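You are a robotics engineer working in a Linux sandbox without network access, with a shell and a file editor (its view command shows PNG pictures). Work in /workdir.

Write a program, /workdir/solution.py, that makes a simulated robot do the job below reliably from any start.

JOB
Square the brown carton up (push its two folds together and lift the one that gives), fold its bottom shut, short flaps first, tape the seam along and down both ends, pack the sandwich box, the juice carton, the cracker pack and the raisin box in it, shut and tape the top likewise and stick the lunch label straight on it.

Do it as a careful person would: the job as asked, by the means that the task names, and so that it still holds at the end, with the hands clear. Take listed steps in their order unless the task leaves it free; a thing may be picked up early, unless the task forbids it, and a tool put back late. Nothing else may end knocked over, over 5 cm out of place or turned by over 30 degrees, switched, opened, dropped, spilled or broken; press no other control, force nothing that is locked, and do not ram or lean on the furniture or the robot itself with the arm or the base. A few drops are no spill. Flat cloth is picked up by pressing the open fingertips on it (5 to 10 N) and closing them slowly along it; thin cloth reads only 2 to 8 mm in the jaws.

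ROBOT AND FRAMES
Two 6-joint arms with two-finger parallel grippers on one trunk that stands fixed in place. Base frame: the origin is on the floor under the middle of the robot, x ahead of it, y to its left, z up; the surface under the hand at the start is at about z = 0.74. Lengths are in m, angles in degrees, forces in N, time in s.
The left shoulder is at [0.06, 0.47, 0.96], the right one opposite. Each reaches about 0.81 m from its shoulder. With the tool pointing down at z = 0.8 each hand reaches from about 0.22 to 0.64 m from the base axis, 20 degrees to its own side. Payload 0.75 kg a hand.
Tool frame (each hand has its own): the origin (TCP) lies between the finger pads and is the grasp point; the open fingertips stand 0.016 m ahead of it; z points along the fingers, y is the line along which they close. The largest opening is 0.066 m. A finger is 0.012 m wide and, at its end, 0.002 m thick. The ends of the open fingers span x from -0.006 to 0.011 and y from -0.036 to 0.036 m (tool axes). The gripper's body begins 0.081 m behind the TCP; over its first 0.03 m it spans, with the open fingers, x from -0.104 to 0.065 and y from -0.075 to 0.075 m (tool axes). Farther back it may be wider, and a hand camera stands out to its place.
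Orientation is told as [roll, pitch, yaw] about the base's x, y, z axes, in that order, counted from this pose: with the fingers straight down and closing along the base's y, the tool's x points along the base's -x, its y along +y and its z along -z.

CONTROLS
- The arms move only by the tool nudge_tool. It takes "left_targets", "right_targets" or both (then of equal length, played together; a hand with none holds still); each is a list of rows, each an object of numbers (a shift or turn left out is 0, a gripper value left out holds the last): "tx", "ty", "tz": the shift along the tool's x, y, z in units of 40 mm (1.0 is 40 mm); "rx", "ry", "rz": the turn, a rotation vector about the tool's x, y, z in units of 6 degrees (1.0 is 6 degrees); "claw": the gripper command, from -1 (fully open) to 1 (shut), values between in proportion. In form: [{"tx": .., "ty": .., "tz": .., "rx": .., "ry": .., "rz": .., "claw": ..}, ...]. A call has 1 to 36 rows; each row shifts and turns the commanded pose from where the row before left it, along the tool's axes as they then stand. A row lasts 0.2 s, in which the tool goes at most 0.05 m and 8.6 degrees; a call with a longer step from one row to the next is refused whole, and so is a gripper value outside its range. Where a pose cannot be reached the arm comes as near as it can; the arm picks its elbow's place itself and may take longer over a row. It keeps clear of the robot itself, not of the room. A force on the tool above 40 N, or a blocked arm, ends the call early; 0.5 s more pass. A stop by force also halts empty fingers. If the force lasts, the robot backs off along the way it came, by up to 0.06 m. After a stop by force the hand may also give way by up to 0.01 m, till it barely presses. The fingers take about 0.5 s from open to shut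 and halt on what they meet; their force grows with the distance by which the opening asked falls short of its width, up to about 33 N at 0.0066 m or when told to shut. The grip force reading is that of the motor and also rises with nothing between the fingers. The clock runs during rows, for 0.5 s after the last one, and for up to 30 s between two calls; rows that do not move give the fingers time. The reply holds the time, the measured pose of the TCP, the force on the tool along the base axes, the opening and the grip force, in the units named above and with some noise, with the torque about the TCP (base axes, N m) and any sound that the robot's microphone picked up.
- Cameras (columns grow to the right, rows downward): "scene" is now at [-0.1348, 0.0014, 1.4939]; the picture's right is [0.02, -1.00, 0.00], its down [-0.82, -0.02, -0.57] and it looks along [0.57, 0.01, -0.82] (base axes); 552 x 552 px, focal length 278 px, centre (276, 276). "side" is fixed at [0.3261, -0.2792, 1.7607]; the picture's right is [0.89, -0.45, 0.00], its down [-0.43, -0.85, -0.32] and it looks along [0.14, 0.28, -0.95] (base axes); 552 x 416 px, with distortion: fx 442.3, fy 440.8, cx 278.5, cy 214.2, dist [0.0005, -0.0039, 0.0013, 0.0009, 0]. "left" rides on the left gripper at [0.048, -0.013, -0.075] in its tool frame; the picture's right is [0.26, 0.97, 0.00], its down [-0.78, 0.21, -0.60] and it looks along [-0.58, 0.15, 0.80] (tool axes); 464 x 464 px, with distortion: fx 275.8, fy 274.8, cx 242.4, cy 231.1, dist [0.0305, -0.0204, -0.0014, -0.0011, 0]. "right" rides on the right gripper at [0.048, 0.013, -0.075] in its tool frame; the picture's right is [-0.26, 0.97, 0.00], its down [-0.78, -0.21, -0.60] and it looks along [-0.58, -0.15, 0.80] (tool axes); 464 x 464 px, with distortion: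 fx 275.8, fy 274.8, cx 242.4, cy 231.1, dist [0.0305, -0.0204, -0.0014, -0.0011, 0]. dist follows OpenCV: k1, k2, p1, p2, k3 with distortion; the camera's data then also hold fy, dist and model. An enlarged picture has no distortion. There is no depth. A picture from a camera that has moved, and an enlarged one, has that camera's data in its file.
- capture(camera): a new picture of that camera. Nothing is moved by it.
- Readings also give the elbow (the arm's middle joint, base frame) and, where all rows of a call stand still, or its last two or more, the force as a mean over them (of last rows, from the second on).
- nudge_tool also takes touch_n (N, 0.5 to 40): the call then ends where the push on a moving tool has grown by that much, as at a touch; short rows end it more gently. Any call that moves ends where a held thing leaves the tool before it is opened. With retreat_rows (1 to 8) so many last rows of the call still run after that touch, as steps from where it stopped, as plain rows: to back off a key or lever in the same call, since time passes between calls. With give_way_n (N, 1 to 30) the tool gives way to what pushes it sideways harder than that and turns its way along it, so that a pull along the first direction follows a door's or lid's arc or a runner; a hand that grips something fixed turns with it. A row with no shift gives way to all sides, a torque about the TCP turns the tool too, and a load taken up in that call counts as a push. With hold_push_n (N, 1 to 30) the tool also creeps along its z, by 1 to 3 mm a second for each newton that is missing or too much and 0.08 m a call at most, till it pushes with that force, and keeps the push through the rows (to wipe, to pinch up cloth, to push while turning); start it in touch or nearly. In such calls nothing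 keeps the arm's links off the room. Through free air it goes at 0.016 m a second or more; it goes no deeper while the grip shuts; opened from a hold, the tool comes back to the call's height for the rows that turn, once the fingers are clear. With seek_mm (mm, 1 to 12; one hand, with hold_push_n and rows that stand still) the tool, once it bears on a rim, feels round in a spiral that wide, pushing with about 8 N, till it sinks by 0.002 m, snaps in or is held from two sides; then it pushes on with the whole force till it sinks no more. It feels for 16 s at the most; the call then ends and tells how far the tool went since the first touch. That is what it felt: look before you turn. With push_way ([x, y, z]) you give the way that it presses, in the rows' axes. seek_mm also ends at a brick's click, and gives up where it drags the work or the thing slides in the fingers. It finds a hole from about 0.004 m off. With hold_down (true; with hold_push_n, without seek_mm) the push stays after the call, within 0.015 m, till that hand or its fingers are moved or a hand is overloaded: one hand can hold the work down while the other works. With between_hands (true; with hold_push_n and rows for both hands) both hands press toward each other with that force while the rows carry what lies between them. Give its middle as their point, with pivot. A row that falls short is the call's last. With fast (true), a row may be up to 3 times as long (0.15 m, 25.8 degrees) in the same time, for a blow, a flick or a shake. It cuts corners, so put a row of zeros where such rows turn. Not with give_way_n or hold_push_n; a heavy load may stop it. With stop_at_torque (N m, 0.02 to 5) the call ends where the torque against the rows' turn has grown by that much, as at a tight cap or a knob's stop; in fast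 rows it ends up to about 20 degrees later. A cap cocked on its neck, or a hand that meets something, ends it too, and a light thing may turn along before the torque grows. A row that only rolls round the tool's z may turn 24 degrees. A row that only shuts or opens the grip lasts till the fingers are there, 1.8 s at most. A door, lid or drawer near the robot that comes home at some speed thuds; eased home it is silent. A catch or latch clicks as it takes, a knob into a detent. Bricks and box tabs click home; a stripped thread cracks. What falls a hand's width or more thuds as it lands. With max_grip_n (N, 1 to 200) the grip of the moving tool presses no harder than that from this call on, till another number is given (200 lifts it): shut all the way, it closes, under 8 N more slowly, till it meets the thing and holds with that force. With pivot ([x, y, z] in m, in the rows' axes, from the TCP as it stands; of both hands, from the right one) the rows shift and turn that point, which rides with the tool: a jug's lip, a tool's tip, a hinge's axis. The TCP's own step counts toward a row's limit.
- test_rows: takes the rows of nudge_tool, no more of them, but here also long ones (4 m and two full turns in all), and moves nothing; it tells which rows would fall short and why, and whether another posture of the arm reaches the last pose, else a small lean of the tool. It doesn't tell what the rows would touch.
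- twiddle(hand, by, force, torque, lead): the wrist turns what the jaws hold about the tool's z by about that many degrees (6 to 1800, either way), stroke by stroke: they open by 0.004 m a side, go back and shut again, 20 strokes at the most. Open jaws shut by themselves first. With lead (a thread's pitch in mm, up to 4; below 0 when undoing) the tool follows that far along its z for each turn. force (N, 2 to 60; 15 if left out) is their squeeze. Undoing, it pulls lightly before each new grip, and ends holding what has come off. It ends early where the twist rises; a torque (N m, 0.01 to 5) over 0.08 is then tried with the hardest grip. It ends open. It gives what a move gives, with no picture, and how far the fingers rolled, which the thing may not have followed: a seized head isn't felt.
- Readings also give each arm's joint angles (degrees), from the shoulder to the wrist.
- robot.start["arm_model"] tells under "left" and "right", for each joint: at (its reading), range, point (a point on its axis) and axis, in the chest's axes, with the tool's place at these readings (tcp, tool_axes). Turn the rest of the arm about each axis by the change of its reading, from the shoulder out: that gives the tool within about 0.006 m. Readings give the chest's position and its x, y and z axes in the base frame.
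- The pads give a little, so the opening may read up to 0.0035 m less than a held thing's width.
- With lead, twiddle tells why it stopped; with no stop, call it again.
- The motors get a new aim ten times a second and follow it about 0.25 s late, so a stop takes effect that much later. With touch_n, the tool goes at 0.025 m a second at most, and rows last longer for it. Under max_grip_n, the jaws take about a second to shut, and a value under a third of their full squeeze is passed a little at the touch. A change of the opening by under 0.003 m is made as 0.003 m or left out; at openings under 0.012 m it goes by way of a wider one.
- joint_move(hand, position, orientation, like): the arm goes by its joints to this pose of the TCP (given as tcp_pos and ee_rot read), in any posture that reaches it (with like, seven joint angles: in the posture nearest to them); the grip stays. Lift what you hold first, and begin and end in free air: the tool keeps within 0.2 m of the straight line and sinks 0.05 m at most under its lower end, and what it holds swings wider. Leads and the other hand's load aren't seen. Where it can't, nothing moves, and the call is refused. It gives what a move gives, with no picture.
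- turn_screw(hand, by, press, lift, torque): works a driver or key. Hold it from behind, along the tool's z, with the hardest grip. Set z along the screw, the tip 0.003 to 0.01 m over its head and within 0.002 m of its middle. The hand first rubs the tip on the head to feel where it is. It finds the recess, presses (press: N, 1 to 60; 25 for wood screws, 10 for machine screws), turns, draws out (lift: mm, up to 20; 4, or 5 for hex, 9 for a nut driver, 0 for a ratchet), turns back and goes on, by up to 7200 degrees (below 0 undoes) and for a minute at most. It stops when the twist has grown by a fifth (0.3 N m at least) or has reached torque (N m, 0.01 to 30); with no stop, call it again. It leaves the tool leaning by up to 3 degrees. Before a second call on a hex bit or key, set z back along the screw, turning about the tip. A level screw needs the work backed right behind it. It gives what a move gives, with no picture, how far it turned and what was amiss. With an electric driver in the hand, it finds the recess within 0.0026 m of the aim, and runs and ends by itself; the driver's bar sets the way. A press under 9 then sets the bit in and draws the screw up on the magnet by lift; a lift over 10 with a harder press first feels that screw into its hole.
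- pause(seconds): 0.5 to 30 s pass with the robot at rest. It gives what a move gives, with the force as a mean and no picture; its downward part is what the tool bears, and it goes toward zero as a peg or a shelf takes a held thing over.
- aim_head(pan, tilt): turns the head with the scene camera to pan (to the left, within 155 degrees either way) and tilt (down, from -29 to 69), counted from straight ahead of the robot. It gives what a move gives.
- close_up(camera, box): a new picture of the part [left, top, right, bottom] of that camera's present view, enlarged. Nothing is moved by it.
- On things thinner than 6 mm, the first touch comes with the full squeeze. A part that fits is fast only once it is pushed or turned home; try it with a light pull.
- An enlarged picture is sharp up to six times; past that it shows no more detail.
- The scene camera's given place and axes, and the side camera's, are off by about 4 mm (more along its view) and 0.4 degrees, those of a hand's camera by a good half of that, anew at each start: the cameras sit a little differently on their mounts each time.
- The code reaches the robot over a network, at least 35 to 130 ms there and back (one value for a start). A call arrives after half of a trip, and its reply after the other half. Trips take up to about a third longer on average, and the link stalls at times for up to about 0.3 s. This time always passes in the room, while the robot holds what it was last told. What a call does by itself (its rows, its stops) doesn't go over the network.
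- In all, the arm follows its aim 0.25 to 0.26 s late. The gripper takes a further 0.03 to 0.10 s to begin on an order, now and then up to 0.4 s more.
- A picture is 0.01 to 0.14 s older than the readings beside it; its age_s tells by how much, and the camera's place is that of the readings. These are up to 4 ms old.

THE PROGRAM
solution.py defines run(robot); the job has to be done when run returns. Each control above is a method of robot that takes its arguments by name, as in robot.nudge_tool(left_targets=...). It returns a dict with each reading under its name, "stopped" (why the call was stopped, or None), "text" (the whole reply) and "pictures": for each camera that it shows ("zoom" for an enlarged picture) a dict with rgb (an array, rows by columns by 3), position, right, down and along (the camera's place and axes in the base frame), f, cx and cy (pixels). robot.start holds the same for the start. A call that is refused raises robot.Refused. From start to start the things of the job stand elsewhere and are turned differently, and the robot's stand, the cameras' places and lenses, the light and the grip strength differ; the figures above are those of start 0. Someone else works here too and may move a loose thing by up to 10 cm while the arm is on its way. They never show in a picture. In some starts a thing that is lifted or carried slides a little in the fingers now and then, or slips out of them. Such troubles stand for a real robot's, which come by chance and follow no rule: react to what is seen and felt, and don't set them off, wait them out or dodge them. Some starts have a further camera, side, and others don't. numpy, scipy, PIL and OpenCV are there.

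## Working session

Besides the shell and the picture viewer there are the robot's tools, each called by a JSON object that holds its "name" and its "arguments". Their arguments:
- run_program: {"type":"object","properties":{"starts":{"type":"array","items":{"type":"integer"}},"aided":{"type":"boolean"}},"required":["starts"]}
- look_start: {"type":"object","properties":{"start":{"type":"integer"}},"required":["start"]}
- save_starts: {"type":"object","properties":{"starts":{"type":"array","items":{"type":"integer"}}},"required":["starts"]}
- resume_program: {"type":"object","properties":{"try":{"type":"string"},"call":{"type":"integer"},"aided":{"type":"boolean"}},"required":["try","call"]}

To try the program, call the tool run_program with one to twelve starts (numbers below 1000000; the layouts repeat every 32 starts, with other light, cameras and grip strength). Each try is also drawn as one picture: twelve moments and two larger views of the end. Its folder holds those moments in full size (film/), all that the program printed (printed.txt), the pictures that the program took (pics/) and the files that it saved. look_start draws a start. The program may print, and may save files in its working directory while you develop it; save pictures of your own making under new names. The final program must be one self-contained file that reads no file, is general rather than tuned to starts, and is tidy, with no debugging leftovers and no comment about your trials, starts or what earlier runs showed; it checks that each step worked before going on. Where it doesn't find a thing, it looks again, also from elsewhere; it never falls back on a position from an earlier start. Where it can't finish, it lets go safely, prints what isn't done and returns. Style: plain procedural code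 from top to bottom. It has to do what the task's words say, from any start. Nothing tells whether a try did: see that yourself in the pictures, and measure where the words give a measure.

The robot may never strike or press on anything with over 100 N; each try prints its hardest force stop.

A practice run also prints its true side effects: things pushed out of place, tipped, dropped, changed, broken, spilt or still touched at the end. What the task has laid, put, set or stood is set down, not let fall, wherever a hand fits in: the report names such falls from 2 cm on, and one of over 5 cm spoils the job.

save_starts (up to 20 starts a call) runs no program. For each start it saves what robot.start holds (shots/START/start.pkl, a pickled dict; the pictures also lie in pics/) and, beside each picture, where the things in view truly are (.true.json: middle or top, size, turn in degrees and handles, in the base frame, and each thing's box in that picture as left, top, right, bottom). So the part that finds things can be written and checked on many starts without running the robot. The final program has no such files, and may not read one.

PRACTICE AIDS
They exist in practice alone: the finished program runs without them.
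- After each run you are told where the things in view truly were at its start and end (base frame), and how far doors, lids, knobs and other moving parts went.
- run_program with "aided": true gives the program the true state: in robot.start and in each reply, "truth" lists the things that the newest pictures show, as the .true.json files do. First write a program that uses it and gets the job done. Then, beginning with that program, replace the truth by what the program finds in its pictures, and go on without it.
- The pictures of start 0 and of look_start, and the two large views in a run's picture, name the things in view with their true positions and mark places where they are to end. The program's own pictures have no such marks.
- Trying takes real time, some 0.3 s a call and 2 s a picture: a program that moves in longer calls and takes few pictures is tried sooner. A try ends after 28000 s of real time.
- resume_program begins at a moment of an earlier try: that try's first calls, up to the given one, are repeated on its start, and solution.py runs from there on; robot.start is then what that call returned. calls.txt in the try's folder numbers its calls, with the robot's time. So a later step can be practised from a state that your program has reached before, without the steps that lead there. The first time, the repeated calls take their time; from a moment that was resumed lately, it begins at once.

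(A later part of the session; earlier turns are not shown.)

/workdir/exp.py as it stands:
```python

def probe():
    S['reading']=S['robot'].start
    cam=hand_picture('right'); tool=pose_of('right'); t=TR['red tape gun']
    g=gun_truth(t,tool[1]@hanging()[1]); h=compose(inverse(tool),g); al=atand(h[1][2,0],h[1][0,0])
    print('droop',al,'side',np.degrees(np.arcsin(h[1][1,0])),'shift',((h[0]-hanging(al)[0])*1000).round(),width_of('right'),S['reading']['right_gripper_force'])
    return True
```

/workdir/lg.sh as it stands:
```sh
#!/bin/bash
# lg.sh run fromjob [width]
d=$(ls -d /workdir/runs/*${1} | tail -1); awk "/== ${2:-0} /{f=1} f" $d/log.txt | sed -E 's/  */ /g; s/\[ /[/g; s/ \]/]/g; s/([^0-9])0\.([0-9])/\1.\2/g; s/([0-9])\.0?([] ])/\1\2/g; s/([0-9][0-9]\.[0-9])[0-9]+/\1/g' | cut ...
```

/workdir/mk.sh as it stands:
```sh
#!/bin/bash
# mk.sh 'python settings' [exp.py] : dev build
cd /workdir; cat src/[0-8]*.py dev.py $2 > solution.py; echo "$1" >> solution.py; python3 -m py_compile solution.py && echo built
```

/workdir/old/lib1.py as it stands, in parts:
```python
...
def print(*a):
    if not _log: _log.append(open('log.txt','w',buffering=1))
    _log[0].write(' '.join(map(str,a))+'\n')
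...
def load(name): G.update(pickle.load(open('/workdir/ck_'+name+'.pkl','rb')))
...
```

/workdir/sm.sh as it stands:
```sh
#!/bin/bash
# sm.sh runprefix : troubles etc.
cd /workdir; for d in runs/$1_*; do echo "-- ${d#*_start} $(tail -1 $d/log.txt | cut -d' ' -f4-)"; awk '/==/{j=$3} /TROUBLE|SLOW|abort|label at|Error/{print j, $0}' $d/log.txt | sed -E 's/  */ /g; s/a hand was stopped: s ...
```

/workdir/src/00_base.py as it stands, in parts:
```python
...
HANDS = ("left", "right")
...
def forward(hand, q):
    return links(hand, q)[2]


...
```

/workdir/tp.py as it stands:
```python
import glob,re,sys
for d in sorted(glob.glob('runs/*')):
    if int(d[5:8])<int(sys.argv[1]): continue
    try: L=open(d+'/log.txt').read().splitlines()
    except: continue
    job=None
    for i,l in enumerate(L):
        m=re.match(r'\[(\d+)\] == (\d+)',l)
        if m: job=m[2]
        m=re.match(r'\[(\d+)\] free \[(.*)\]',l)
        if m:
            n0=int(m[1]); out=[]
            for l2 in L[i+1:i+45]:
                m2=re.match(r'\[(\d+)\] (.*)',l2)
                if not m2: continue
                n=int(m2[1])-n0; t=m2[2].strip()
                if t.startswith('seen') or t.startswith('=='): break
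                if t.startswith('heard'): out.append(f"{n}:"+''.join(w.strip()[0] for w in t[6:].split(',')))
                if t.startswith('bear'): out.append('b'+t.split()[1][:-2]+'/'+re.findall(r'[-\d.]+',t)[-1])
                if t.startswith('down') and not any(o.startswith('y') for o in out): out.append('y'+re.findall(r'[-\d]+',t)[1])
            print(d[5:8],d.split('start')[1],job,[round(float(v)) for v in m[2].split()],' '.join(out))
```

{"name": "resume_program", "arguments": {"try": "097_start76", "call": 184, "aided": true}}

```text
start 76: the program ran to its end; ended at 501 s after 68 calls; force stops 0; side effects: none; picture: runs/099_start76/film.png
truly, at the start (base frame, m): brown carton middle [0.436, 0.092, 0.742], turned -92.0 degrees; sandwich box middle [0.323, 0.487, 0.764], turned 44.0 degrees; brown carton inside top [0.391, 0.094, 0.819], turned -92.0 degrees; juice carton middle [0.378, 0.431, 0.763], turned 44.0 degrees; cracker pack middle [0.429, 0.379, 0.758], turned 44.0 degrees; raisin box middle [0.478, 0.329, 0.755], turned 44.0 degrees; lunch label middle [0.448, -0.251, 0.815], turned -96.0 degrees; lunch tray middle [0.399, 0.41, 0.745], turned 44.0 degrees; brown carton back bottom flap middle [0.343, -0.055, 0.751], turned to 0.5 degrees (shut 90.0, open 0.0); brown carton front bottom flap middle [0.347, 0.095, 0.742], turned to 0.0 degrees (shut 90.0, open 0.0); brown carton left bottom flap middle [0.352, 0.125, 0.748], turned to 0.0 degrees (shut 90.0, open 0.0); brown carton back wall middle [0.432, -0.057, 0.751], turned to 178.0 degrees (shut 90.0, open 0.0); brown carton left wall middle [0.437, 0.123, 0.748], turned to 2.0 degrees (shut 90.0, open 0.0); brown carton back top flap middle [0.52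, -0.06, 0.751], turned to 0.0 degrees (shut 90.0, open 0.0); brown carton left top flap middle [0.522, 0.12, 0.748], turned to 0.0 degrees (shut 90.0, open 0.0); brown carton front top flap middle [0.525, 0.09, 0.742], turned to 0.0 degrees (shut 90.0, open 0.0)
truly, at the end (base frame, m): brown carton middle [0.282, -0.125, 0.866], turned -25.0 degrees; sandwich box middle [0.323, 0.487, 0.764], turned 44.0 degrees; brown carton inside top [0.315, -0.056, 0.911], turned -25.0 degrees; juice carton middle [0.378, 0.431, 0.763], turned 44.0 degrees; cracker pack middle [0.429, 0.379, 0.758], turned 44.0 degrees; raisin box middle [0.478, 0.329, 0.755], turned 44.0 degrees; lunch label middle [0.448, -0.251, 0.815], turned -96.0 degrees; brown carton right bottom flap middle [0.379, -0.085, 0.913], turned to 90.0 degrees (shut 90.0, open 0.0); brown carton right wall middle [0.413, -0.101, 0.866], turned to 88.7 degrees (shut 90.0, open 0.0); brown carton front bottom flap middle [0.298, -0.09, 0.917], turned to 90.3 degrees (shut 90.0, open 0.0); label feeder middle [0.474, -0.254, 0.777], turned -96.0 degrees; brown carton back bottom flap middle [0.334, -0.022, 0.917], turned to 90.3 degrees (shut 90.0, open 0.0); brown carton right top flap middle [0.413, -0.102, 0.782], turned to -0.0 degrees (shut 90.0, open 0.0); brown carton left bottom flap middle [0.254, -0.028, 0.913], turned to 90.0 degrees (shut 90.0, open 0.0); brown carton front top flap middle [0.282, -0.125, 0.778], turned to 0.6 degrees (shut 90.0, open 0.0); red tape gun middle [0.294, -0.313, 0.769], turned -91.0 degrees
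truly, parts that move: brown carton back bottom flap turns from 90 (shut) to 0 (open) degrees: 0.5 at the start, 0.5 to 90.4 on the way, 90.3 at the end; brown carton front bottom flap turns from 90 (shut) to 0 (open) degrees: 0 at the start, 0 to 90.3 on the way, 90.3 at the end; brown carton left bottom flap turns from 90 (shut) to 0 (open) degrees: 0 at the start, 0 to 90.2 on the way, 90 at the end; brown carton back wall turns from 90 (shut) to 0 (open) degrees: 178 at the start, 91.3 to 178 on the way, 91.3 at the end; brown carton left wall turns from 90 (shut) to 0 (open) degrees: 2 at the start, 2 to 88.7 on the way, 88.7 at the end; brown carton back top flap turns from 90 (shut) to 0 (open) degrees: 0 at the start, 0 to 1.8 on the way, 1.8 at the end; brown carton left top flap turns from 90 (shut) to 0 (open) degrees: 0 at the start, 0 to 0 on the way, -0 at the end; brown carton front top flap turns from 90 (shut) to 0 (open) degrees: 0 at the start, 0 to 2 on the way, 0.6 at the end
Stopped, since until. Not done: lay it on its end; stand it upright; pack the sandwich box; pack the juice carton; pack the cracker pack; pack the raisin box; fold the short top flaps; turn it for taping; fold the long top flaps; tape the top; stick the label on
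```

```bash
cd /workdir && ./lg.sh $(ls runs | tail -1) 6 170 | head -48 | tail -n +7
```

```text
[197] held [47.5 .002 .006] .629 .022
[199] confirm [0 0 0] 0
[202] pressed [0 1 -.5] [.321 -.059 -25.5] | m[.318 -.059 .866] y-25 t90 bbf=90 fbf=90 ftf=2 lbf=90 lw=89 rbf=90 rw=89
[204] slide [51 -2 0]
[206] free roller [144 -3 -34] lean 1 skew -1 al 48 side -0 F [1 2 -0] m [.316 -.058]
[206] free [1.479 -.19 3.111]
[207] heard: rip
[208] heard: rip, rip
[211] heard: rip
[212] bear -.400 [4.5 3.5 10.9]
[214] top roller [82 1 11] lean 6 skew -0 al 48 side -0 F [3 5 12] m [.316 -.057]
[215] heard: rip
[221] bear .400 [4.8 4.1 9.6]
[223] mid roller [50 -3 11] lean 15 skew -0 al 47 side -1 F [3 6 10] m [.316 -.057]
[224] heard: rip, rip, rip, rip
[225] end roller [-99 -3 11] lean 23 skew -1 al 47 side -2 F [5 -6 5] m [.316 -.057]
[229] heard: rip
[231] down roller [-118 -2 -8] lean 55 skew -4 al 42 side 3 F [-18 10 -1] m [.316 -.056]
[234] heard: rip
[235] heard: rip
[236] down roller [-120 3 -50] lean 51 skew -5 al 42 side 7 F [-10 2 1] m [.317 -.056]
[238] heard: snap
[241] slide [60 -4 -4]
[249] seen bottom up [.32 -.056] [-25 2 90 90 90 90] .010 | m[.316 -.056 .866] y-25 t90 fbf=90 lbf=90 rbf=90 rw=89
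[249] here 196.0
[249] place [.33 -.055 -25] 5.870
[250] tape [8 8 8 11 14 16 19 22 23 25 26 28 28 29 29 28 27 27 25 24]
[250] tape [57 59 53]
[252] tape [16 14 13]
[252] == end t=501 cpu=7
```

```bash
cd /workdir && python3 - <<'EOF'
import pickle
for run in ('097_start76','098_start76','099_start76'):
    rec,pics,_=pickle.load(open(f'runs/{run}/rec.pkl','rb'))
    for n in sorted(pics):
        if 185<=n<=209:
            t=pics[n][1]; t=t['things'] if isinstance(t,dict) else t
            print(run[:3],n,pics[n][0]['cam'],[(x['name'][13:] or 'fw',x['centre'],x.get('now',x.get('yaw'))) for x in t if x['name'] in('brown carton','brown carton back wall')])
    for n,sent,aim,r in rec:
        if 200<=n<=204: print('   ',n,r['left_tcp_pos'],r['left_ft_force'],r['right_tcp_pos'])
EOF
```

```text
097 185 zoom [('fw', [0.283, -0.128, 0.866], -26.0)]
097 186 zoom [('fw', [0.283, -0.128, 0.866], -26.0)]
097 187 zoom [('fw', [0.283, -0.128, 0.866], -26.0)]
097 190 right [('fw', [0.283, -0.128, 0.866], -26.0)]
097 197 zoom [('fw', [0.283, -0.128, 0.866], -26.0), ('back wall', [0.352, 0.009, 0.866], 91.3)]
097 199 zoom [('fw', [0.283, -0.128, 0.866], -26.0), ('back wall', [0.352, 0.009, 0.866], 91.3)]
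097 203 right [('fw', [0.285, -0.122, 0.866], -25.0), ('back wall', [0.353, 0.016, 0.866], 91.4)]
    200 [0.2864, -0.0809, 0.9228] [-0.2, -1.6, 13.9] [0.2334, -0.2309, 1.1224]
    201 [0.2862, -0.0808, 0.9227] [1.0, -3.4, 27.2] [0.2334, -0.2309, 1.1227]
    202 [0.2865, -0.0802, 0.9224] [0.2, -2.7, 25.9] [0.4754, -0.1285, 1.1214]
    204 [0.2866, -0.0801, 0.9224] [-0.2, -3.2, 26.9] [0.478, -0.1279, 1.0751]
098 185 zoom [('fw', [0.283, -0.128, 0.866], -26.0)]
098 186 zoom [('fw', [0.283, -0.128, 0.866], -26.0)]
098 187 zoom [('fw', [0.283, -0.128, 0.866], -26.0)]
098 190 right [('fw', [0.283, -0.128, 0.866], -26.0)]
098 197 zoom [('fw', [0.283, -0.128, 0.866], -26.0), ('back wall', [0.352, 0.009, 0.866], 91.3)]
098 199 zoom [('fw', [0.283, -0.128, 0.866], -26.0), ('back wall', [0.352, 0.009, 0.866], 91.3)]
098 203 right [('fw', [0.285, -0.123, 0.866], -25.0), ('back wall', [0.353, 0.015, 0.866], 91.3)]
098 205 zoom [('fw', [0.285, -0.123, 0.866], -25.0), ('back wall', [0.353, 0.015, 0.866], 91.3)]
098 207 zoom [('fw', [0.285, -0.123, 0.866], -25.0), ('back wall', [0.353, 0.015, 0.866], 91.3)]
098 209 zoom [('fw', [0.285, -0.123, 0.866], -25.0), ('back wall', [0.353, 0.015, 0.866], 91.3)]
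    200 [0.2868, -0.0811, 0.9226] [0.4, -2.0, 13.8] [0.2327, -0.2306, 1.122]
    201 [0.2866, -0.0809, 0.9224] [1.6, -4.2, 26.7] [0.2327, -0.2306, 1.1223]
    202 [0.2867, -0.0807, 0.9224] [1.6, -2.6, 26.4] [0.4753, -0.1278, 1.1202]
    204 [0.2867, -0.0806, 0.9224] [1.3, -2.4, 26.2] [0.477, -0.1265, 1.0744]
099 185 zoom [('fw', [0.283, -0.128, 0.866], -26.0)]
099 186 zoom [('fw', [0.283, -0.128, 0.866], -26.0)]
099 187 zoom [('fw', [0.283, -0.128, 0.866], -26.0)]
099 190 right [('fw', [0.283, -0.128, 0.866], -26.0)]
099 197 zoom [('fw', [0.283, -0.128, 0.866], -26.0), ('back wall', [0.352, 0.009, 0.866], 91.3)]
099 199 zoom [('fw', [0.283, -0.128, 0.866], -26.0), ('back wall', [0.352, 0.009, 0.866], 91.3)]
099 202 zoom [('fw', [0.283, -0.128, 0.866], -25.0), ('back wall', [0.352, 0.01, 0.866], 91.4)]
099 204 right [('fw', [0.283, -0.128, 0.866], -25.0), ('back wall', [0.352, 0.01, 0.866], 91.4)]
099 206 zoom [('fw', [0.283, -0.128, 0.866], -25.0), ('back wall', [0.352, 0.01, 0.866], 91.4)]
    200 [0.2889, -0.0798, 0.9225] [2.1, -3.4, 13.4] [0.2325, -0.2299, 1.1219]
    201 [0.2885, -0.0788, 0.9225] [0.6, -0.5, 28.0] [0.2325, -0.2299, 1.1222]
    203 [0.2885, -0.0788, 0.9225] [-0.2, 0.2, 26.5] [0.4748, -0.1267, 1.1205]
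```

```bash
cd /workdir && ./mk.sh "WATCH=('free','mid','end','down','laid')"
```

```text
built
```

{"name": "run_program", "arguments": {"starts": [100,108,111,87,97,99], "aided": true}}

```text
start 100: the program ran to its end; ended at 1013 s after 530 calls; force stops 0; side effects: none; picture: runs/100_start100/film.png
truly, at the start (base frame, m): brown carton middle [0.454, 0.088, 0.742], turned -88.0 degrees; sandwich box middle [0.513, 0.387, 0.764], turned -86.0 degrees; brown carton inside top [0.409, 0.086, 0.819], turned -88.0 degrees; juice carton middle [0.435, 0.382, 0.763], turned -86.0 degrees; cracker pack middle [0.362, 0.378, 0.758], turned -86.0 degrees; raisin box middle [0.292, 0.373, 0.755], turned -86.0 degrees; lunch label middle [0.497, -0.257, 0.815], turned -59.0 degrees; brown carton back bottom flap middle [0.37, -0.065, 0.751], turned to 0.4 degrees (shut 90.0, open 0.0); brown carton back wall middle [0.459, -0.062, 0.751], turned to 178.0 degrees (shut 90.0, open 0.0); brown carton front bottom flap middle [0.365, 0.085, 0.742], turned to 0.0 degrees (shut 90.0, open 0.0); brown carton left bottom flap middle [0.368, 0.115, 0.748], turned to 0.0 degrees (shut 90.0, open 0.0); brown carton left wall middle [0.453, 0.118, 0.748], turned to 2.0 degrees (shut 90.0, open 0.0); brown carton back top flap middle [0.548, -0.059, 0.751], turned to 0.0 degrees (shut 90.0, open 0.0); lunch tray middle [0.405, 0.38, 0.745], turned -86.0 degrees; brown carton front top flap middle [0.543, 0.091, 0.742], turned to 0.0 degrees (shut 90.0, open 0.0); brown carton left top flap middle [0.538, 0.121, 0.748], turned to 0.0 degrees (shut 90.0, open 0.0)
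truly, at the end (base frame, m): brown carton middle [0.383, 0.025, 0.792], turned -27.0 degrees; sandwich box middle [0.29, -0.013, 0.767], turned 64.0 degrees; brown carton inside top [0.349, -0.044, 0.748], turned -27.0 degrees; juice carton middle [0.407, -0.067, 0.766], turned 62.0 degrees; cracker pack middle [0.354, -0.035, 0.757], turned 62.0 degrees; raisin box middle [0.364, -0.017, 0.782], turned 61.0 degrees; lunch label middle [0.344, -0.064, 0.845], turned -116.0 degrees; red tape gun middle [0.333, -0.308, 0.769], turned -121.0 degrees; lunch tray middle [0.405, 0.38, 0.745], turned -86.0 degrees; brown carton back wall middle [0.316, -0.114, 0.792], turned to 91.1 degrees (shut 90.0, open 0.0); brown carton back top flap middle [0.333, -0.08, 0.843], turned to 90.2 degrees (shut 90.0, open 0.0)
truly, parts that move: brown carton back bottom flap turns from 90 (shut) to 0 (open) degrees: 0.4 at the start, 0.4 to 90.4 on the way, 90 at the end; brown carton back wall turns from 90 (shut) to 0 (open) degrees: 178 at the start, 45 to 178 on the way, 91.1 at the end; brown carton front bottom flap turns from 90 (shut) to 0 (open) degrees: 0 at the start, -1.4 to 90.3 on the way, 90 at the end; brown carton left bottom flap turns from 90 (shut) to 0 (open) degrees: 0 at the start, 0 to 131.3 on the way, 89.7 at the end; brown carton left wall turns from 90 (shut) to 0 (open) degrees: 2 at the start, 2 to 135 on the way, 88.9 at the end; brown carton back top flap turns from 90 (shut) to 0 (open) degrees: 0 at the start, -1.9 to 90.3 on the way, 90.2 at the end; brown carton front top flap turns from 90 (shut) to 0 (open) degrees: 0 at the start, -0.8 to 90.3 on the way, 90.2 at the end; brown carton left top flap turns from 90 (shut) to 0 (open) degrees: 0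 at the start, 0 to 123.7 on the way, 89.9 at the end
The carton is packed, taped and labelled.

start 108: the program ran to its end; ended at 1024 s after 550 calls; force stops 0; side effects: none; picture: runs/100_start108/film.png
truly, at the start (base frame, m): brown carton middle [0.436, 0.092, 0.742], turned -92.0 degrees; sandwich box middle [0.323, 0.487, 0.764], turned 44.0 degrees; brown carton inside top [0.391, 0.094, 0.819], turned -92.0 degrees; juice carton middle [0.378, 0.431, 0.763], turned 44.0 degrees; cracker pack middle [0.429, 0.379, 0.758], turned 44.0 degrees; raisin box middle [0.478, 0.329, 0.755], turned 44.0 degrees; lunch label middle [0.448, -0.251, 0.815], turned -96.0 degrees; cane basket middle [0.545, -0.478, 0.76], turned -90.0 degrees; red napkin middle [0.573, -0.495, 0.765], its own corners [[0.52, -0.403, 0.746], [0.52, -0.548, 0.747], [0.6, -0.587, 0.789], [0.634, -0.407, 0.746]], 35% lying open; lunch tray middle [0.399, 0.41, 0.745], turned 44.0 degrees; brown carton left bottom flap middle [0.352, 0.125, 0.748], turned to 0.0 degrees (shut 90.0, open 0.0); red tape gun middle [0.315, -0.28, 0.769], turned -92.0 degrees; brown carton left wall middle [0.437, 0.123, 0.748], turned to 2.0 degrees (shut 90.0, open 0.0); brown carton front bottom flap middle [0.347, 0.095, 0.742], turned to 0.0 degrees (shut 90.0, open 0.0); label feeder middle [0.474, -0.254, 0.777], turned -96.0 degrees; brown carton left top flap middle [0.522, 0.12, 0.748], turned to 0.0 degrees (shut 90.0, open 0.0)
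truly, at the end (base frame, m): brown carton middle [0.374, 0.003, 0.792], turned -29.0 degrees; sandwich box middle [0.279, -0.034, 0.767], turned 61.0 degrees; brown carton inside top [0.337, -0.063, 0.748], turned -29.0 degrees; juice carton middle [0.39, -0.092, 0.766], turned 61.0 degrees; cracker pack middle [0.343, -0.054, 0.757], turned 60.0 degrees; raisin box middle [0.352, -0.037, 0.782], turned 61.0 degrees; lunch label middle [0.331, -0.08, 0.845], turned -119.0 degrees; red tape gun middle [0.31, -0.308, 0.769], turned -83.0 degrees; lunch tray middle [0.399, 0.41, 0.745], turned 44.0 degrees; brown carton back wall middle [0.304, -0.133, 0.792], turned to 92.2 degrees (shut 90.0, open 0.0); brown carton back top flap middle [0.323, -0.1, 0.843], turned to 90.2 degrees (shut 90.0, open 0.0); label feeder middle [0.475, -0.254, 0.777], turned -96.0 degrees; brown carton right top flap middle [0.399, -0.1, 0.839], turned to 89.9 degrees (shut 90.0, open 0.0)
truly, parts that move: brown carton left bottom flap turns from 90 (shut) to 0 (open) degrees: 0 at the start, 0 to 131.8 on the way, 89.7 at the end; brown carton left wall turns from 90 (shut) to 0 (open) degrees: 2 at the start, 2 to 135 on the way, 87.8 at the end; brown carton front bottom flap turns from 90 (shut) to 0 (open) degrees: 0 at the start, -1.5 to 90.3 on the way, 90 at the end; brown carton left top flap turns from 90 (shut) to 0 (open) degrees: 0 at the start, 0 to 125.9 on the way, 89.9 at the end; brown carton back bottom flap turns from 90 (shut) to 0 (open) degrees: 0.5 at the start, -1.5 to 90.4 on the way, 90 at the end; brown carton back wall turns from 90 (shut) to 0 (open) degrees: 178 at the start, 45 to 178 on the way, 92.2 at the end; brown carton front top flap turns from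 90 (shut) to 0 (open) degrees: 0 at the start, -1 to 90.4 on the way, 90.2 at the end; brown carton back top flap turns from 90 (shut) to 0 (open) degrees: 0 at the start, -1.4 to 90.3 on the way, 90.2 at the end
Starting the step anew, since the cracker pack has been moved.
The carton is packed, taped and labelled.

start 111: the program ran to its end; ended at 1145 s after 579 calls; force stops 0; side effects: none; picture: runs/100_start111/film.png
truly, at the start (base frame, m): brown carton middle [0.499, 0.062, 0.742], turned -95.0 degrees; sandwich box middle [0.616, 0.325, 0.764], turned -90.0 degrees; brown carton inside top [0.455, 0.065, 0.819], turned -95.0 degrees; juice carton middle [0.538, 0.325, 0.763], turned -90.0 degrees; cracker pack middle [0.465, 0.325, 0.758], turned -90.0 degrees; raisin box middle [0.395, 0.324, 0.755], turned -90.0 degrees; lunch label middle [0.565, -0.333, 0.815], turned -77.0 degrees; brown carton back bottom flap middle [0.397, -0.079, 0.751], turned to 0.0 degrees (shut 90.0, open 0.0); brown carton front bottom flap middle [0.411, 0.07, 0.742], turned to 0.0 degrees (shut 90.0, open 0.0); brown carton left bottom flap middle [0.417, 0.099, 0.749], turned to 0.0 degrees (shut 90.0, open 0.0); brown carton back wall middle [0.485, -0.088, 0.751], turned to 178.0 degrees (shut 90.0, open 0.0); brown carton left wall middle [0.502, 0.092, 0.749], turned to 2.0 degrees (shut 90.0, open 0.0); brown carton back top flap middle [0.574, -0.096, 0.751], turned to 0.0 degrees (shut 90.0, open 0.0); brown carton front top flap middle [0.588, 0.053, 0.742], turned to 0.0 degrees (shut 90.0, open 0.0); brown carton left top flap middle [0.586, 0.084, 0.749], turned to 0.0 degrees (shut 90.0, open 0.0); lunch tray middle [0.508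, 0.325, 0.745], turned -90.0 degrees
truly, at the end (base frame, m): brown carton middle [0.398, 0.011, 0.792], turned -28.0 degrees; sandwich box middle [0.309, -0.017, 0.767], turned 62.0 degrees; brown carton inside top [0.362, -0.057, 0.748], turned -28.0 degrees; juice carton middle [0.419, -0.078, 0.766], turned -118.0 degrees; cracker pack middle [0.365, -0.048, 0.757], turned 61.0 degrees; raisin box middle [0.377, -0.029, 0.782], turned 62.0 degrees; lunch label middle [0.352, -0.078, 0.845], turned -117.0 degrees; red tape gun middle [0.401, -0.354, 0.769], turned -73.0 degrees; brown carton back wall middle [0.327, -0.125, 0.792], turned to 90.6 degrees (shut 90.0, open 0.0); brown carton back top flap middle [0.345, -0.092, 0.843], turned to 90.2 degrees (shut 90.0, open 0.0)
truly, parts that move: brown carton back bottom flap turns from 90 (shut) to 0 (open) degrees: 0 at the start, -0.2 to 90.4 on the way, 90 at the end; brown carton front bottom flap turns from 90 (shut) to 0 (open) degrees: 0 at the start, -1.4 to 90.3 on the way, 90 at the end; brown carton left bottom flap turns from 90 (shut) to 0 (open) degrees: 0 at the start, 0 to 134.6 on the way, 89.7 at the end; brown carton back wall turns from 90 (shut) to 0 (open) degrees: 178 at the start, 45 to 178 on the way, 90.6 at the end; brown carton left wall turns from 90 (shut) to 0 (open) degrees: 2 at the start, 2 to 135 on the way, 89.4 at the end; brown carton back top flap turns from 90 (shut) to 0 (open) degrees: 0 at the start, -2 to 90.3 on the way, 90.2 at the end; brown carton front top flap turns from 90 (shut) to 0 (open) degrees: 0 at the start, -0.6 to 90.4 on the way, 90.2 at the end; brown carton left top flap turns from 90 (shut) to 0 (open) degrees: 0 at the start, 0 to 122.6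 on the way, 89.9 at the end
Starting the step anew, since a move was cut short (stopped in row 19 (right hand): the held thing left the tool).
The carton is packed, taped and labelled.

start 87: the program ran to its end; ended at 1071 s after 549 calls; force stops 0; side effects: none; picture: runs/100_start87/film.png
truly, at the start (base frame, m): brown carton middle [0.488, 0.184, 0.742], turned -80.0 degrees; sandwich box middle [0.342, 0.429, 0.764], turned 83.0 degrees; brown carton inside top [0.444, 0.177, 0.818], turned -80.0 degrees; juice carton middle [0.419, 0.419, 0.763], turned 83.0 degrees; cracker pack middle [0.491, 0.41, 0.758], turned 83.0 degrees; raisin box middle [0.561, 0.401, 0.755], turned 83.0 degrees; lunch label middle [0.544, -0.273, 0.815], turned -96.0 degrees; brown carton back bottom flap middle [0.425, 0.022, 0.751], turned to 0.0 degrees (shut 90.0, open 0.0); brown carton front bottom flap middle [0.4, 0.17, 0.742], turned to 0.0 degrees (shut 90.0, open 0.0); brown carton left bottom flap middle [0.399, 0.2, 0.748], turned to 0.0 degrees (shut 90.0, open 0.0); brown carton back wall middle [0.512, 0.037, 0.751], turned to 178.0 degrees (shut 90.0, open 0.0); lunch tray middle [0.449, 0.415, 0.745], turned 83.0 degrees; brown carton left wall middle [0.483, 0.214, 0.748], turned to 2.0 degrees (shut 90.0, open 0.0); red tape gun middle [0.363, -0.249, 0.769], turned -101.0 degrees; brown carton back top flap middle [0.6, 0.051, 0.751], turned to 0.0 degrees (shut 90.0, open 0.0); brown carton front top flap middle [0.575, 0.199, 0.742], turned to 0.0 degrees (shut 90.0, open 0.0)
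truly, at the end (base frame, m): brown carton middle [0.401, 0.019, 0.792], turned -30.0 degrees; sandwich box middle [0.307, -0.007, 0.767], turned 59.0 degrees; brown carton inside top [0.362, -0.047, 0.748], turned -30.0 degrees; juice carton middle [0.412, -0.078, 0.766], turned 58.0 degrees; cracker pack middle [0.367, -0.038, 0.757], turned 61.0 degrees; raisin box middle [0.376, -0.02, 0.782], turned 59.0 degrees; lunch label middle [0.354, -0.066, 0.845], turned -120.0 degrees; red tape gun middle [0.344, -0.268, 0.769], turned -81.0 degrees; lunch tray middle [0.449, 0.415, 0.745], turned 83.0 degrees; brown carton back wall middle [0.327, -0.115, 0.792], turned to 91.6 degrees (shut 90.0, open 0.0); brown carton back top flap middle [0.346, -0.082, 0.843], turned to 90.2 degrees (shut 90.0, open 0.0)
truly, parts that move: brown carton back bottom flap turns from 90 (shut) to 0 (open) degrees: 0 at the start, 0 to 90.3 on the way, 90 at the end; brown carton front bottom flap turns from 90 (shut) to 0 (open) degrees: 0 at the start, -1.4 to 90.3 on the way, 90 at the end; brown carton left bottom flap turns from 90 (shut) to 0 (open) degrees: 0 at the start, 0 to 135.1 on the way, 89.7 at the end; brown carton back wall turns from 90 (shut) to 0 (open) degrees: 178 at the start, 45 to 178 on the way, 91.6 at the end; brown carton left wall turns from 90 (shut) to 0 (open) degrees: 2 at the start, 2 to 135 on the way, 88.4 at the end; brown carton back top flap turns from 90 (shut) to 0 (open) degrees: 0 at the start, -1.4 to 90.3 on the way, 90.2 at the end; brown carton front top flap turns from 90 (shut) to 0 (open) degrees: 0 at the start, -0.2 to 90.3 on the way, 90.2 at the end; brown carton right bottom flap turns from 90 (shut) to 0 (open) degrees: -0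 at the start, -0 to 134 on the way, 89.7 at the end
Starting the step anew, since the cracker pack has been moved.
The carton is packed, taped and labelled.

start 97: the program ran to its end; ended at 305 s after 187 calls; force stops 0; side effects: none; picture: runs/100_start97/film.png
truly, at the start (base frame, m): brown carton middle [0.397, 0.088, 0.742], turned -73.0 degrees; sandwich box middle [0.479, 0.525, 0.764], turned -38.0 degrees; brown carton inside top [0.354, 0.075, 0.818], turned -73.0 degrees; juice carton middle [0.431, 0.463, 0.763], turned -38.0 degrees; cracker pack middle [0.385, 0.406, 0.758], turned -38.0 degrees; raisin box middle [0.342, 0.351, 0.755], turned -38.0 degrees; lunch label middle [0.447, -0.247, 0.815], turned -95.0 degrees; lunch tray middle [0.412, 0.44, 0.745], turned -38.0 degrees; brown carton front bottom flap middle [0.312, 0.061, 0.742], turned to 0.0 degrees (shut 90.0, open 0.0); brown carton left bottom flap middle [0.307, 0.091, 0.748], turned to 0.0 degrees (shut 90.0, open 0.0); brown carton back bottom flap middle [0.357, -0.082, 0.751], turned to 0.0 degrees (shut 90.0, open 0.0); brown carton left wall middle [0.388, 0.117, 0.748], turned to 2.0 degrees (shut 90.0, open 0.0); brown carton back wall middle [0.442, -0.055, 0.751], turned to 178.0 degrees (shut 90.0, open 0.0); brown carton left top flap middle [0.469, 0.142, 0.748], turned to 0.0 degrees (shut 90.0, open 0.0); brown carton front top flap middle [0.481, 0.115, 0.742], turned to 0.0 degrees (shut 90.0, open 0.0); brown carton back top flap middle [0.526, -0.028, 0.751], turned to 0.0 degrees (shut 90.0, open 0.0)
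truly, at the end (base frame, m): brown carton middle [0.413, 0.108, 0.742], turned -95.0 degrees; sandwich box middle [0.479, 0.525, 0.764], turned -38.0 degrees; brown carton inside top [0.369, 0.112, 0.818], turned -95.0 degrees; juice carton middle [0.431, 0.463, 0.763], turned -38.0 degrees; cracker pack middle [0.385, 0.406, 0.758], turned -38.0 degrees; raisin box middle [0.342, 0.351, 0.755], turned -38.0 degrees; lunch label middle [0.446, -0.249, 0.815], turned -94.0 degrees; red tape gun middle [0.301, -0.322, 0.769], turned -93.0 degrees; lunch tray middle [0.412, 0.44, 0.745], turned -38.0 degrees; label feeder middle [0.472, -0.251, 0.777], turned -94.0 degrees; brown carton left bottom flap middle [0.331, 0.146, 0.748], turned to 0.3 degrees (shut 90.0, open 0.0)
truly, parts that move: brown carton front bottom flap turns from 90 (shut) to 0 (open) degrees: 0 at the start, 0 to 0.1 on the way, 0.1 at the end; brown carton left bottom flap turns from 90 (shut) to 0 (open) degrees: 0 at the start, 0 to 0.3 on the way, 0.3 at the end; brown carton back bottom flap turns from 90 (shut) to 0 (open) degrees: 0 at the start, 0 to 0 on the way, 0 at the end; brown carton left wall turns from 90 (shut) to 0 (open) degrees: 2 at the start, 2 to 2 on the way, 2 at the end; brown carton back wall turns from 90 (shut) to 0 (open) degrees: 178 at the start, 178 to 178 on the way, 178 at the end; brown carton left top flap turns from 90 (shut) to 0 (open) degrees: 0 at the start, 0 to 0 on the way, 0 at the end; brown carton front top flap turns from 90 (shut) to 0 (open) degrees: 0 at the start, 0 to 0 on the way, 0 at the end; brown carton back top flap turns from 90 (shut) to 0 (open) degrees: 0 at the start, 0 to 0 on the way, 0 at the end
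Starting the step anew, since the right hand has met something.
Starting the step anew, since the right hand has met something.
Starting the step anew, since the right hand has met something.
Starting the step anew, since the right hand has met something.
Stopped, since the right hand has met something. Not done: square the carton up; stand it bottom up; fold the short bottom flaps; turn it for taping; fold the long bottom flaps; tape the bottom; lay it on its end; stand it upright; pack the sandwich box; pack the juice carton; pack the cracker pack; pack the raisin box; fold the short top flaps; turn it for taping; fold the long top flaps; tape the top; stick the label on

start 99: the program ran to its end; ended at 1085 s after 549 calls; force stops 0; side effects: none; picture: runs/100_start99/film.png
truly, at the start (base frame, m): brown carton middle [0.389, 0.138, 0.742], turned -83.0 degrees; sandwich box middle [0.406, 0.537, 0.764], turned -27.0 degrees; brown carton inside top [0.345, 0.132, 0.818], turned -83.0 degrees; juice carton middle [0.371, 0.467, 0.763], turned -27.0 degrees; cracker pack middle [0.338, 0.402, 0.758], turned -27.0 degrees; raisin box middle [0.307, 0.339, 0.755], turned -27.0 degrees; lunch label middle [0.444, -0.21, 0.815], turned -109.0 degrees; brown carton back bottom flap middle [0.319, -0.022, 0.751], turned to 0.0 degrees (shut 90.0, open 0.0); brown carton front bottom flap middle [0.301, 0.127, 0.742], turned to 0.0 degrees (shut 90.0, open 0.0); brown carton back wall middle [0.407, -0.011, 0.751], turned to 178.0 degrees (shut 90.0, open 0.0); brown carton left bottom flap middle [0.301, 0.158, 0.748], turned to 0.0 degrees (shut 90.0, open 0.0); brown carton left wall middle [0.386, 0.168, 0.748], turned to 2.0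 degrees (shut 90.0, open 0.0); brown carton back top flap middle [0.495, -0.001, 0.751], turned to 0.0 degrees (shut 90.0, open 0.0); brown carton front top flap middle [0.477, 0.148, 0.742], turned to 0.0 degrees (shut 90.0, open 0.0); brown carton left top flap middle [0.47, 0.178, 0.748], turned to 0.0 degrees (shut 90.0, open 0.0); lunch tray middle [0.357, 0.44, 0.745], turned -27.0 degrees
truly, at the end (base frame, m): brown carton middle [0.373, 0.043, 0.792], turned -30.0 degrees; sandwich box middle [0.284, 0.009, 0.767], turned 59.0 degrees; juice carton middle [0.392, -0.051, 0.766], turned 59.0 degrees; cracker pack middle [0.343, -0.018, 0.757], turned -120.0 degrees; raisin box middle [0.354, 0.005, 0.782], turned 59.0 degrees; lunch label middle [0.331, -0.044, 0.845], turned -120.0 degrees; red tape gun middle [0.285, -0.303, 0.769], turned -94.0 degrees; lunch tray middle [0.357, 0.44, 0.745], turned -27.0 degrees; cane basket middle [0.495, -0.478, 0.76], turned -90.0 degrees; brown carton back wall middle [0.302, -0.094, 0.792], turned to 92.3 degrees (shut 90.0, open 0.0); red napkin middle [0.523, -0.495, 0.765], its own corners [[0.47, -0.403, 0.746], [0.47, -0.548, 0.747], [0.55, -0.587, 0.789], [0.584, -0.407, 0.746]], 35% lying open; brown carton back top flap middle [0.321, -0.061, 0.843], turned to 90.2 degrees (shut 90.0, open 0.0); label feeder middle [0.469, -0.218, 0.777], turned -109.0 degrees
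truly, parts that move: brown carton back bottom flap turns from 90 (shut) to 0 (open) degrees: 0 at the start, 0 to 90.4 on the way, 90 at the end; brown carton front bottom flap turns from 90 (shut) to 0 (open) degrees: 0 at the start, -1.4 to 90.3 on the way, 90 at the end; brown carton back wall turns from 90 (shut) to 0 (open) degrees: 178 at the start, 45 to 178 on the way, 92.3 at the end; brown carton left bottom flap turns from 90 (shut) to 0 (open) degrees: 0 at the start, 0 to 131.6 on the way, 89.7 at the end; brown carton left wall turns from 90 (shut) to 0 (open) degrees: 2 at the start, 2 to 135 on the way, 87.7 at the end; brown carton back top flap turns from 90 (shut) to 0 (open) degrees: 0 at the start, -1.5 to 90.3 on the way, 90.2 at the end; brown carton front top flap turns from 90 (shut) to 0 (open) degrees: 0 at the start, 0 to 90.3 on the way, 90.2 at the end; brown carton left top flap turns from 90 (shut) to 0 (open) degrees: 0 at the start, 0 to 121.6 on the way, 89.9 at the end
The carton is packed, taped and labelled.
```

```bash
cd /workdir && ./sm.sh 100; ./lg.sh 100_start97 1 200 | head -60; for d in runs/100_*; do echo -n "${d: -3} "; grep -E "\] (room|slid|pressed) " $d/log.txt | sed -E 's/  */ /g; s/\|.*//' | tr '\n' ';' | cut -c1-400; echo; grep -E "\]  (free|mid|end|down) roller" $d/log.txt | sed -E 's/.*\]  ([a-z]+) roller \[ *[-0-9]+\. +([-0-9]+)\..*/\1 \2/' | tr '\n' ' '; echo; done; python3 tp.py 100
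```

```text
-- 100 t=1012 cpu=75
17 [530] label at [ 0.003 -0.021 -0. ] label [ 6. -20. 53.] yaw 1.0 0 [0.845, 0.845] n530
-- 108 t=1024 cpu=77
11 [333] TROUBLE the cracker pack has been moved
17 [550] label at [-0.001 -0.018 -1. ] label [ 3. -16. 53.] yaw 0.0 0 [0.844, 0.845] n550
-- 111 t=1144 cpu=74
6 [196] TROUBLE a move was cut short (stopped in row 19 (right hand): the held thing left the tool)
17 [579] label at [ 0.012 -0.025 1.625] label [ 1. -23. 53.] yaw 1.0 0 [0.845, 0.845] n579
-- 87 t=1070 cpu=70
11 [332] TROUBLE the cracker pack has been moved
17 [549] label at [ 0.001 -0.018 -2. ] label [ 2. -20. 53.] yaw 0.0 0 [0.844, 0.845] n549
-- 97 t=305 cpu=26
1 [120] TROUBLE the right hand has met something
1 [138] TROUBLE the right hand has met something
1 [157] TROUBLE the right hand has met something
1 [175] TROUBLE the right hand has met something
-- 99 t=1084 cpu=98
17 [549] label at [ 0.004 -0.02 1.125] label [ 7. -19. 53.] yaw 0.0 0 [0.845, 0.845] n549
[56] == 1 square_up t=108 cpu=6
[57] seen on its side [.419 .011] [-73 88 0 0 0 0] .000 | m[.419 .016 .746] y-73 t0 
[60] room .043
[60] here [.418 .012 -72.9 .13] 1390.4
[60] place [.4 .03 -99 .125] .310
[60] place [-.004 .015] 1.160
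[60] hold left (-.02, np.float64(-50.0), 12) 0
[61] hold right (-.02, np.float64(50.0), 12) 0
[64] confirm [1 0 0] 24
[65] l p[.356 .134 .767] d[-2 2.5 1.5] a.4 F[-4.2 4 17.1] w.0656 q[50 32 106 -9 32 21]
[65] r p[.422 -.087 .768] d[-1.7 -3.5 -1.1] a.4 F[-3.1 -5 11.1] w.0659 q[46 43 83 6 42 -24]
[70] seen on its side [.408 .028] [-94 89 0 0 0 0] .000 | m[.408 .033 .746] y-94 t0 
[73] room .043
[73] here [.407 .028 -94.8 .11] 207.4
[73] place [.4 .03 -99 .125] .310
[73] place [0 0] .000
[73] hold left (-.02, np.float64(-50.0), 12) 0
[74] hold right (-.02, np.float64(50.0), 12) 0
[77] confirm [0 0 0] 0
[78] l p[.395 .165 .768] d[-1.3 3.6 1.9] a.2 F[-4.4 5.7 18.8] w.0659 q[41 32 105 3 32 -20]
[78] r p[.377 -.066 .768] d[-.5 -3 -1] a.5 F[-1.9 -2.9 11.3] w.0659 q[53 40 88 -3 39 11]
[83] seen on its side [.408 .028] [-95 89 0 0 0 0] .000 | m[.408 .034 .746] y-95 t0 
[86] room .043
[86] here [.407 .028 -95.0 .12] 169.4
[86] place [.4 .03 -99 .125] .310
[86] place [0 0] .000
[86] hold left (-.02, np.float64(-50.0), 12) 0
[87] hold right (-.02, np.float64(50.0), 12) 0
[90] confirm [1 0 0] 63
[91] l p[.395 .165 .767] d[-1.7 2.6 1.7] a.3 F[-2.1 3.4 17.9] w.0659 q[41 32 105 3 32 -20]
[91] r p[.376 -.064 .767] d[-1 -2.2 -1.2] a.5 F[-.8 -.9 12.5] w.0659 q[53 40 88 -3 39 11]
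[96] seen on its side [.407 .028] [-96 88 0 0 0 0] .000 | m[.407 .034 .746] y-95 t0 
[99] room .043
[99] here [.407 .028 -95.5 .13] 87.6
[99] place [.4 .03 -99 .125] .310
[99] place [0 0] .000
[99] hold left (-.02, np.float64(-50.0), 12) 0
[100] hold right (-.02, np.float64(50.0), 12) 0
[103] confirm [1 0 0] 150
[104] l p[.397 .166 .767] d[-.9 3.4 1.8] a.3 F[-4.9 6.3 17.7] w.0659 q[41 32 105 3 32 -21]
[104] r p[.376 -.065 .768] d[-.1 -3.4 -.9] a.6 F[-1.3 -2 12.6] w.0659 q[53 40 88 -3 39 12]
[109] seen on its side [.405 .029] [-96 88 0 0 0 0] .000 | m[.406 .035 .746] y-95 t0 
[112] room .043
[112] here [.406 .029 -95.6 .13] 51.6
[112] place [.4 .03 -99 .125] .310
[116] confirm [0 0 0] 0
[119] table 2.800 [-9.6 7.7 17.8]
[120] TROUBLE the right hand has met something
[127] seen on its side [.406 .029] [-96 88 0 0 0 0] .000 | m[.406 .035 .746] y-95 t0 
[130] room .043
[130] here [.405 .029 -95.6 .13] 50.6
[130] place [.4 .03 -99 .125] .310
[134] confirm [0 0 0] 0
[137] table 3.000 [-12.9 10.3 22.8]
[138] TROUBLE the right hand has met something
[145] seen on its side [.405 .029] [-96 88 0 0 0 0] .000 | m[.406 .035 .746] y-95 t0 
[148] room .043
[148] here [.405 .029 -95.7 .13] 48.6
[148] place [.4 .03 -99 .125] .310
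[152] confirm [0 0 0] 0
100 [60] room 0.010;[73] room 0.010;[192] pressed [2. 7. 1.] [ 0.348 -0.049 -25.5 ] ;[423] pressed [0. 0. 0.] [ 0.348 -0.042 -28.5 ] ;

free 3 mid 2 end -5 down 6 down 5 free 4 mid 0 end -4 down 13 down 18 
108 [60] room -0.010;[69] slid [ 0. -0.04 10. ];[85] room 0.039;[204] pressed [-1. 0. 0.] [ 0.322 -0.063 -28. ] ;[447] pressed [0. 0. 0.5] [ 0.339 -0.061 -32.5 ] ;

free 1 mid -1 end -3 down -0 down 0 free -1 mid -2 end -3 down 1 down -1 
111 [60] room 0.006;[69] slid [-0.005 -0.019 20. ];[85] room 0.049;[222] pressed [-1. 0. 0.] [ 0.342 -0.089 -28. ] ;[473] pressed [0. 0. 0.] [ 0.357 -0.05 -28. ] ;

free -2 mid -2 end -3 down -1 down -1 free -1 mid -2 end -8 down -12 down -13 
t87 [60] room -0.053;[69] slid [-0.04 -0.069 20. ];[85] room 0.040;[203] pressed [-4. -3. 1.] [ 0.345 -0.088 -27. ] ;[446] pressed [-1. 1. 0.5] [ 0.368 -0.05 -29. ] ;

free 4 mid 6 end 1 down -0 down -4 free 4 mid 3 end -4 down 2 down -3 
t97 [60] room 0.043;[73] room 0.043;[86] room 0.043;[99] room 0.043;[112] room 0.043;[130] room 0.043;[148] room 0.043;[167] room 0.043;


t99 [61] room 0.023;[74] room 0.023;[87] room 0.023;[206] pressed [-1. 0. 0.] [ 0.327 -0.052 -27. ] ;[446] pressed [0. 1. 0.] [ 0.341 -0.028 -30.5 ] ;

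free 2 mid -0 end -7 down -15 down -14 free 4 mid 3 end -2 down -1 down -13 
100 100 6 [3, -2, -3] 1:r 2:rr 5:r b-3.4/3.2 8:r b0.4/8.5 17:rrrr 22:r y6 28:r 31:s
100 100 16 [0, -1, 4] 1:r 2:r 5:r b-5.8/2.4 8:r b-0.3/4. 17:rrrr 22:r y13 31:s
100 108 6 [0, -2, 3] 1:r 2:r 5:r b-6.8/5.3 8:r b0.3/8. 17:rrrr 22:r y-0 27:r 31:s
100 108 16 [1, -2, 2] 1:r 2:r 5:r b-8.9/3.8 8:r b0.3/10.1 17:rrrr 22:r y1 27:r 28:sr 31:s
100 111 6 [-1, -2, 2] 1:r 2:r 5:r b-6.5/-0.6 8:r b0.3/10. 17:rrrr 22:r y-1 27:r 31:s
100 111 16 [1, -2, 2] 1:r 2:r 5:r b-3.2/4. 8:r b-0.2/5.4 17:rrrr 22:r y-12 27:r 28:sr 31:s
100 87 6 [0, -2, 3] 1:r 2:r 3:r 6:r b-4.8/-1. 8:r b1.5/9.7 17:rrrr 19:r 22:r y-0 27:r 31:s
100 87 16 [1, -2, 5] 1:r 2:r 5:r b-5.9/4.6 8:r b0.1/6.8 17:rrrr 22:r y2 27:r 28:sr 31:s
100 99 6 [0, 0, 0] 1:r 2:r 3:r 5:r b-2.4/5.3 8:r b0.4/11.2 17:rrrr 22:r y-15 28:r 31:s
100 99 16 [0, 0, 3] 1:r 2:r 5:r b-2.7/4.8 8:r b0.7/8.9 17:rrrr 22:r y-1 27:r 28:rsr 31:s
```

```bash
cd /workdir && for s in 100 99 111; do grep -E "\]  (down) roller|\] gun 0|slide" runs/100_start$s/log.txt | sed -E 's/  */ /g; s/\[ /[/g; s/\. / /g; s/ m \[.*//' | cut -c1-120; done; python3 - <<'EOF'
import pickle,numpy as np
exec(open('/workdir/drylib.py').read())
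rec,pics,cal=pickle.load(open('runs/100_start97/rec.pkl','rb'))
for n,sent,aim,r in rec:
    if n in(65,66,67,78,79,91,92):
        out=[]
        for h in HANDS:
            q=np.delete(r[h+'_joint angles'],2)+cal[1][h]
            out.append((forward(h,q)[0].round(4),((forward(h,q)[0]-forward(h,aim[h])[0])*1000).round(1),r[h+'_ft_force']))
        print(n,*out)
rec,pics,cal=pickle.load(open('runs/100_start100/rec.pkl','rb'))
last=None
for n in sorted(pics):
    t=pics[n][1] or []; t=t['things'] if isinstance(t,dict) else t
    for x in t:
        if x['name']=='red tape gun' and x['centre'][2]<0.78 and (x['centre'],x['yaw'])!=last: last=(x['centre'],x['yaw']); print(n,last)
EOF
```

```text
[180] gun 0 [0 0.188 0 ] 0.943
[194] slide [50.25 -2 -4 ]
[220] down roller [-119 6 -24.] lean 51 skew -2 al 44 side 6 F [-12 8 -5.]
[225] down roller [-121 5 -54.] lean 51 skew -4 al 42 side 7 F [-7 -1 2.]
[230] slide [61.5 4 -5 ]
[411] gun 0 [0 0 0.] 0.953
[425] slide [50.25 2 -2 ]
[451] down roller [-120 13 -29.] lean 51 skew -0 al 47 side 6 F [-16 11 -6.]
[456] down roller [-120 18 -55.] lean 51 skew -1 al 46 side 6 F [-9 0 2.]
[461] slide [61.5 6 -4 ]
[194] gun 0 [1.688 -0.75 0 ] 0.958
[208] slide [53.25 -3 -4 ]
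[234] down roller [-123 -15 -30.] lean 48 skew -8 al 37 side 9 F [-8 2 -6.]
[239] down roller [-125 -14 -57.] lean 49 skew -10 al 35 side 9 F [-8 1 2.]
[244] slide [56.25 1 -4 ]
[434] gun 0 [1.875 -0.563 0 ] 0.964
[448] slide [51 -4 -6.]
[474] down roller [-120 -1 -9.] lean 54 skew -4 al 40 side 4 F [-17 8 -1.]
[479] down roller [-127 -13 -55.] lean 49 skew -11 al 34 side 9 F [-4 -4 1.]
[484] slide [60 -2 -8.]
[63] gun 0 [0.938 0.375 0 ] 0.940
[192] gun 0 [0 1.5 0 ] 0.962
[210] gun 0 [-0.562 1.5 0 ] 0.963
[224] slide [50.25 0 -6 ]
[250] down roller [-120 -1 -32.] lean 51 skew -3 al 42 side 7 F [-16 9 -5.]
[255] down roller [-123 -1 -60.] lean 50 skew -4 al 41 side 8 F [-9 -1 2.]
[260] slide [59.25 11 -4 ]
[461] gun 0 [-0.188 1.125 0 ] 0.969
[475] slide [50.25 -1 -6 ]
[501] down roller [-122 -12 -28.] lean 51 skew -6 al 39 side 7 F [-16 12 -6.]
[506] down roller [-125 -13 -57.] lean 50 skew -8 al 37 side 8 F [-8 1 1.]
[511] slide [57.75 -3 -8 ]
65 (array([0.356, 0.134, 0.767]), array([-2.1,  2.5,  1.4]), [-4.2, 4.0, 17.1]) (array([ 0.422, -0.087,  0.767]), array([-2. , -3.7, -1.4]), [-3.1, -5.0, 11.1])
66 (array([0.398, 0.163, 0.767]), array([-1.3, -1. ,  1.5]), [-6.9, 4.7, 12.6]) (array([ 0.373, -0.065,  0.768]), array([ 8.9, -7.4, -0.7]), [8.3, 6.7, 0.7])
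67 (array([0.398, 0.165, 0.834]), array([-0.5,  0.2, -1.8]), [-0.6, -0.9, -5.7]) (array([ 0.363, -0.058,  0.837]), array([-1. ,  0.1, -1.7]), [0.0, 1.1, -5.7])
78 (array([0.395, 0.165, 0.767]), array([-1.5,  3.4,  1.9]), [-4.4, 5.7, 18.8]) (array([ 0.377, -0.066,  0.768]), array([-0.1, -3.1, -0.7]), [-1.9, -2.9, 11.3])
79 (array([0.396, 0.163, 0.768]), array([-2.5, -1. ,  1.9]), [-9.0, 6.9, 18.1]) (array([ 0.375, -0.067,  0.768]), array([11.1, -8.6, -0.3]), [8.1, 5.1, 1.4])
91 (array([0.395, 0.165, 0.767]), array([-1.5,  2.9,  1.7]), [-2.1, 3.4, 17.9]) (array([ 0.376, -0.065,  0.767]), array([-1.4, -2.5, -1.6]), [-0.8, -0.9, 12.5])
92 (array([0.396, 0.163, 0.767]), array([-3. , -1.5,  1.5]), [-8.3, 6.2, 13.9]) (array([ 0.373, -0.066,  0.768]), array([ 9.2, -8. , -0.6]), [8.9, 7.0, 0.8])
6 ([0.314, -0.306, 0.769], -103.0)
146 ([0.333, -0.313, 0.769], -120.0)
238 ([0.334, -0.31, 0.769], -121.0)
469 ([0.333, -0.308, 0.769], -121.0)
```

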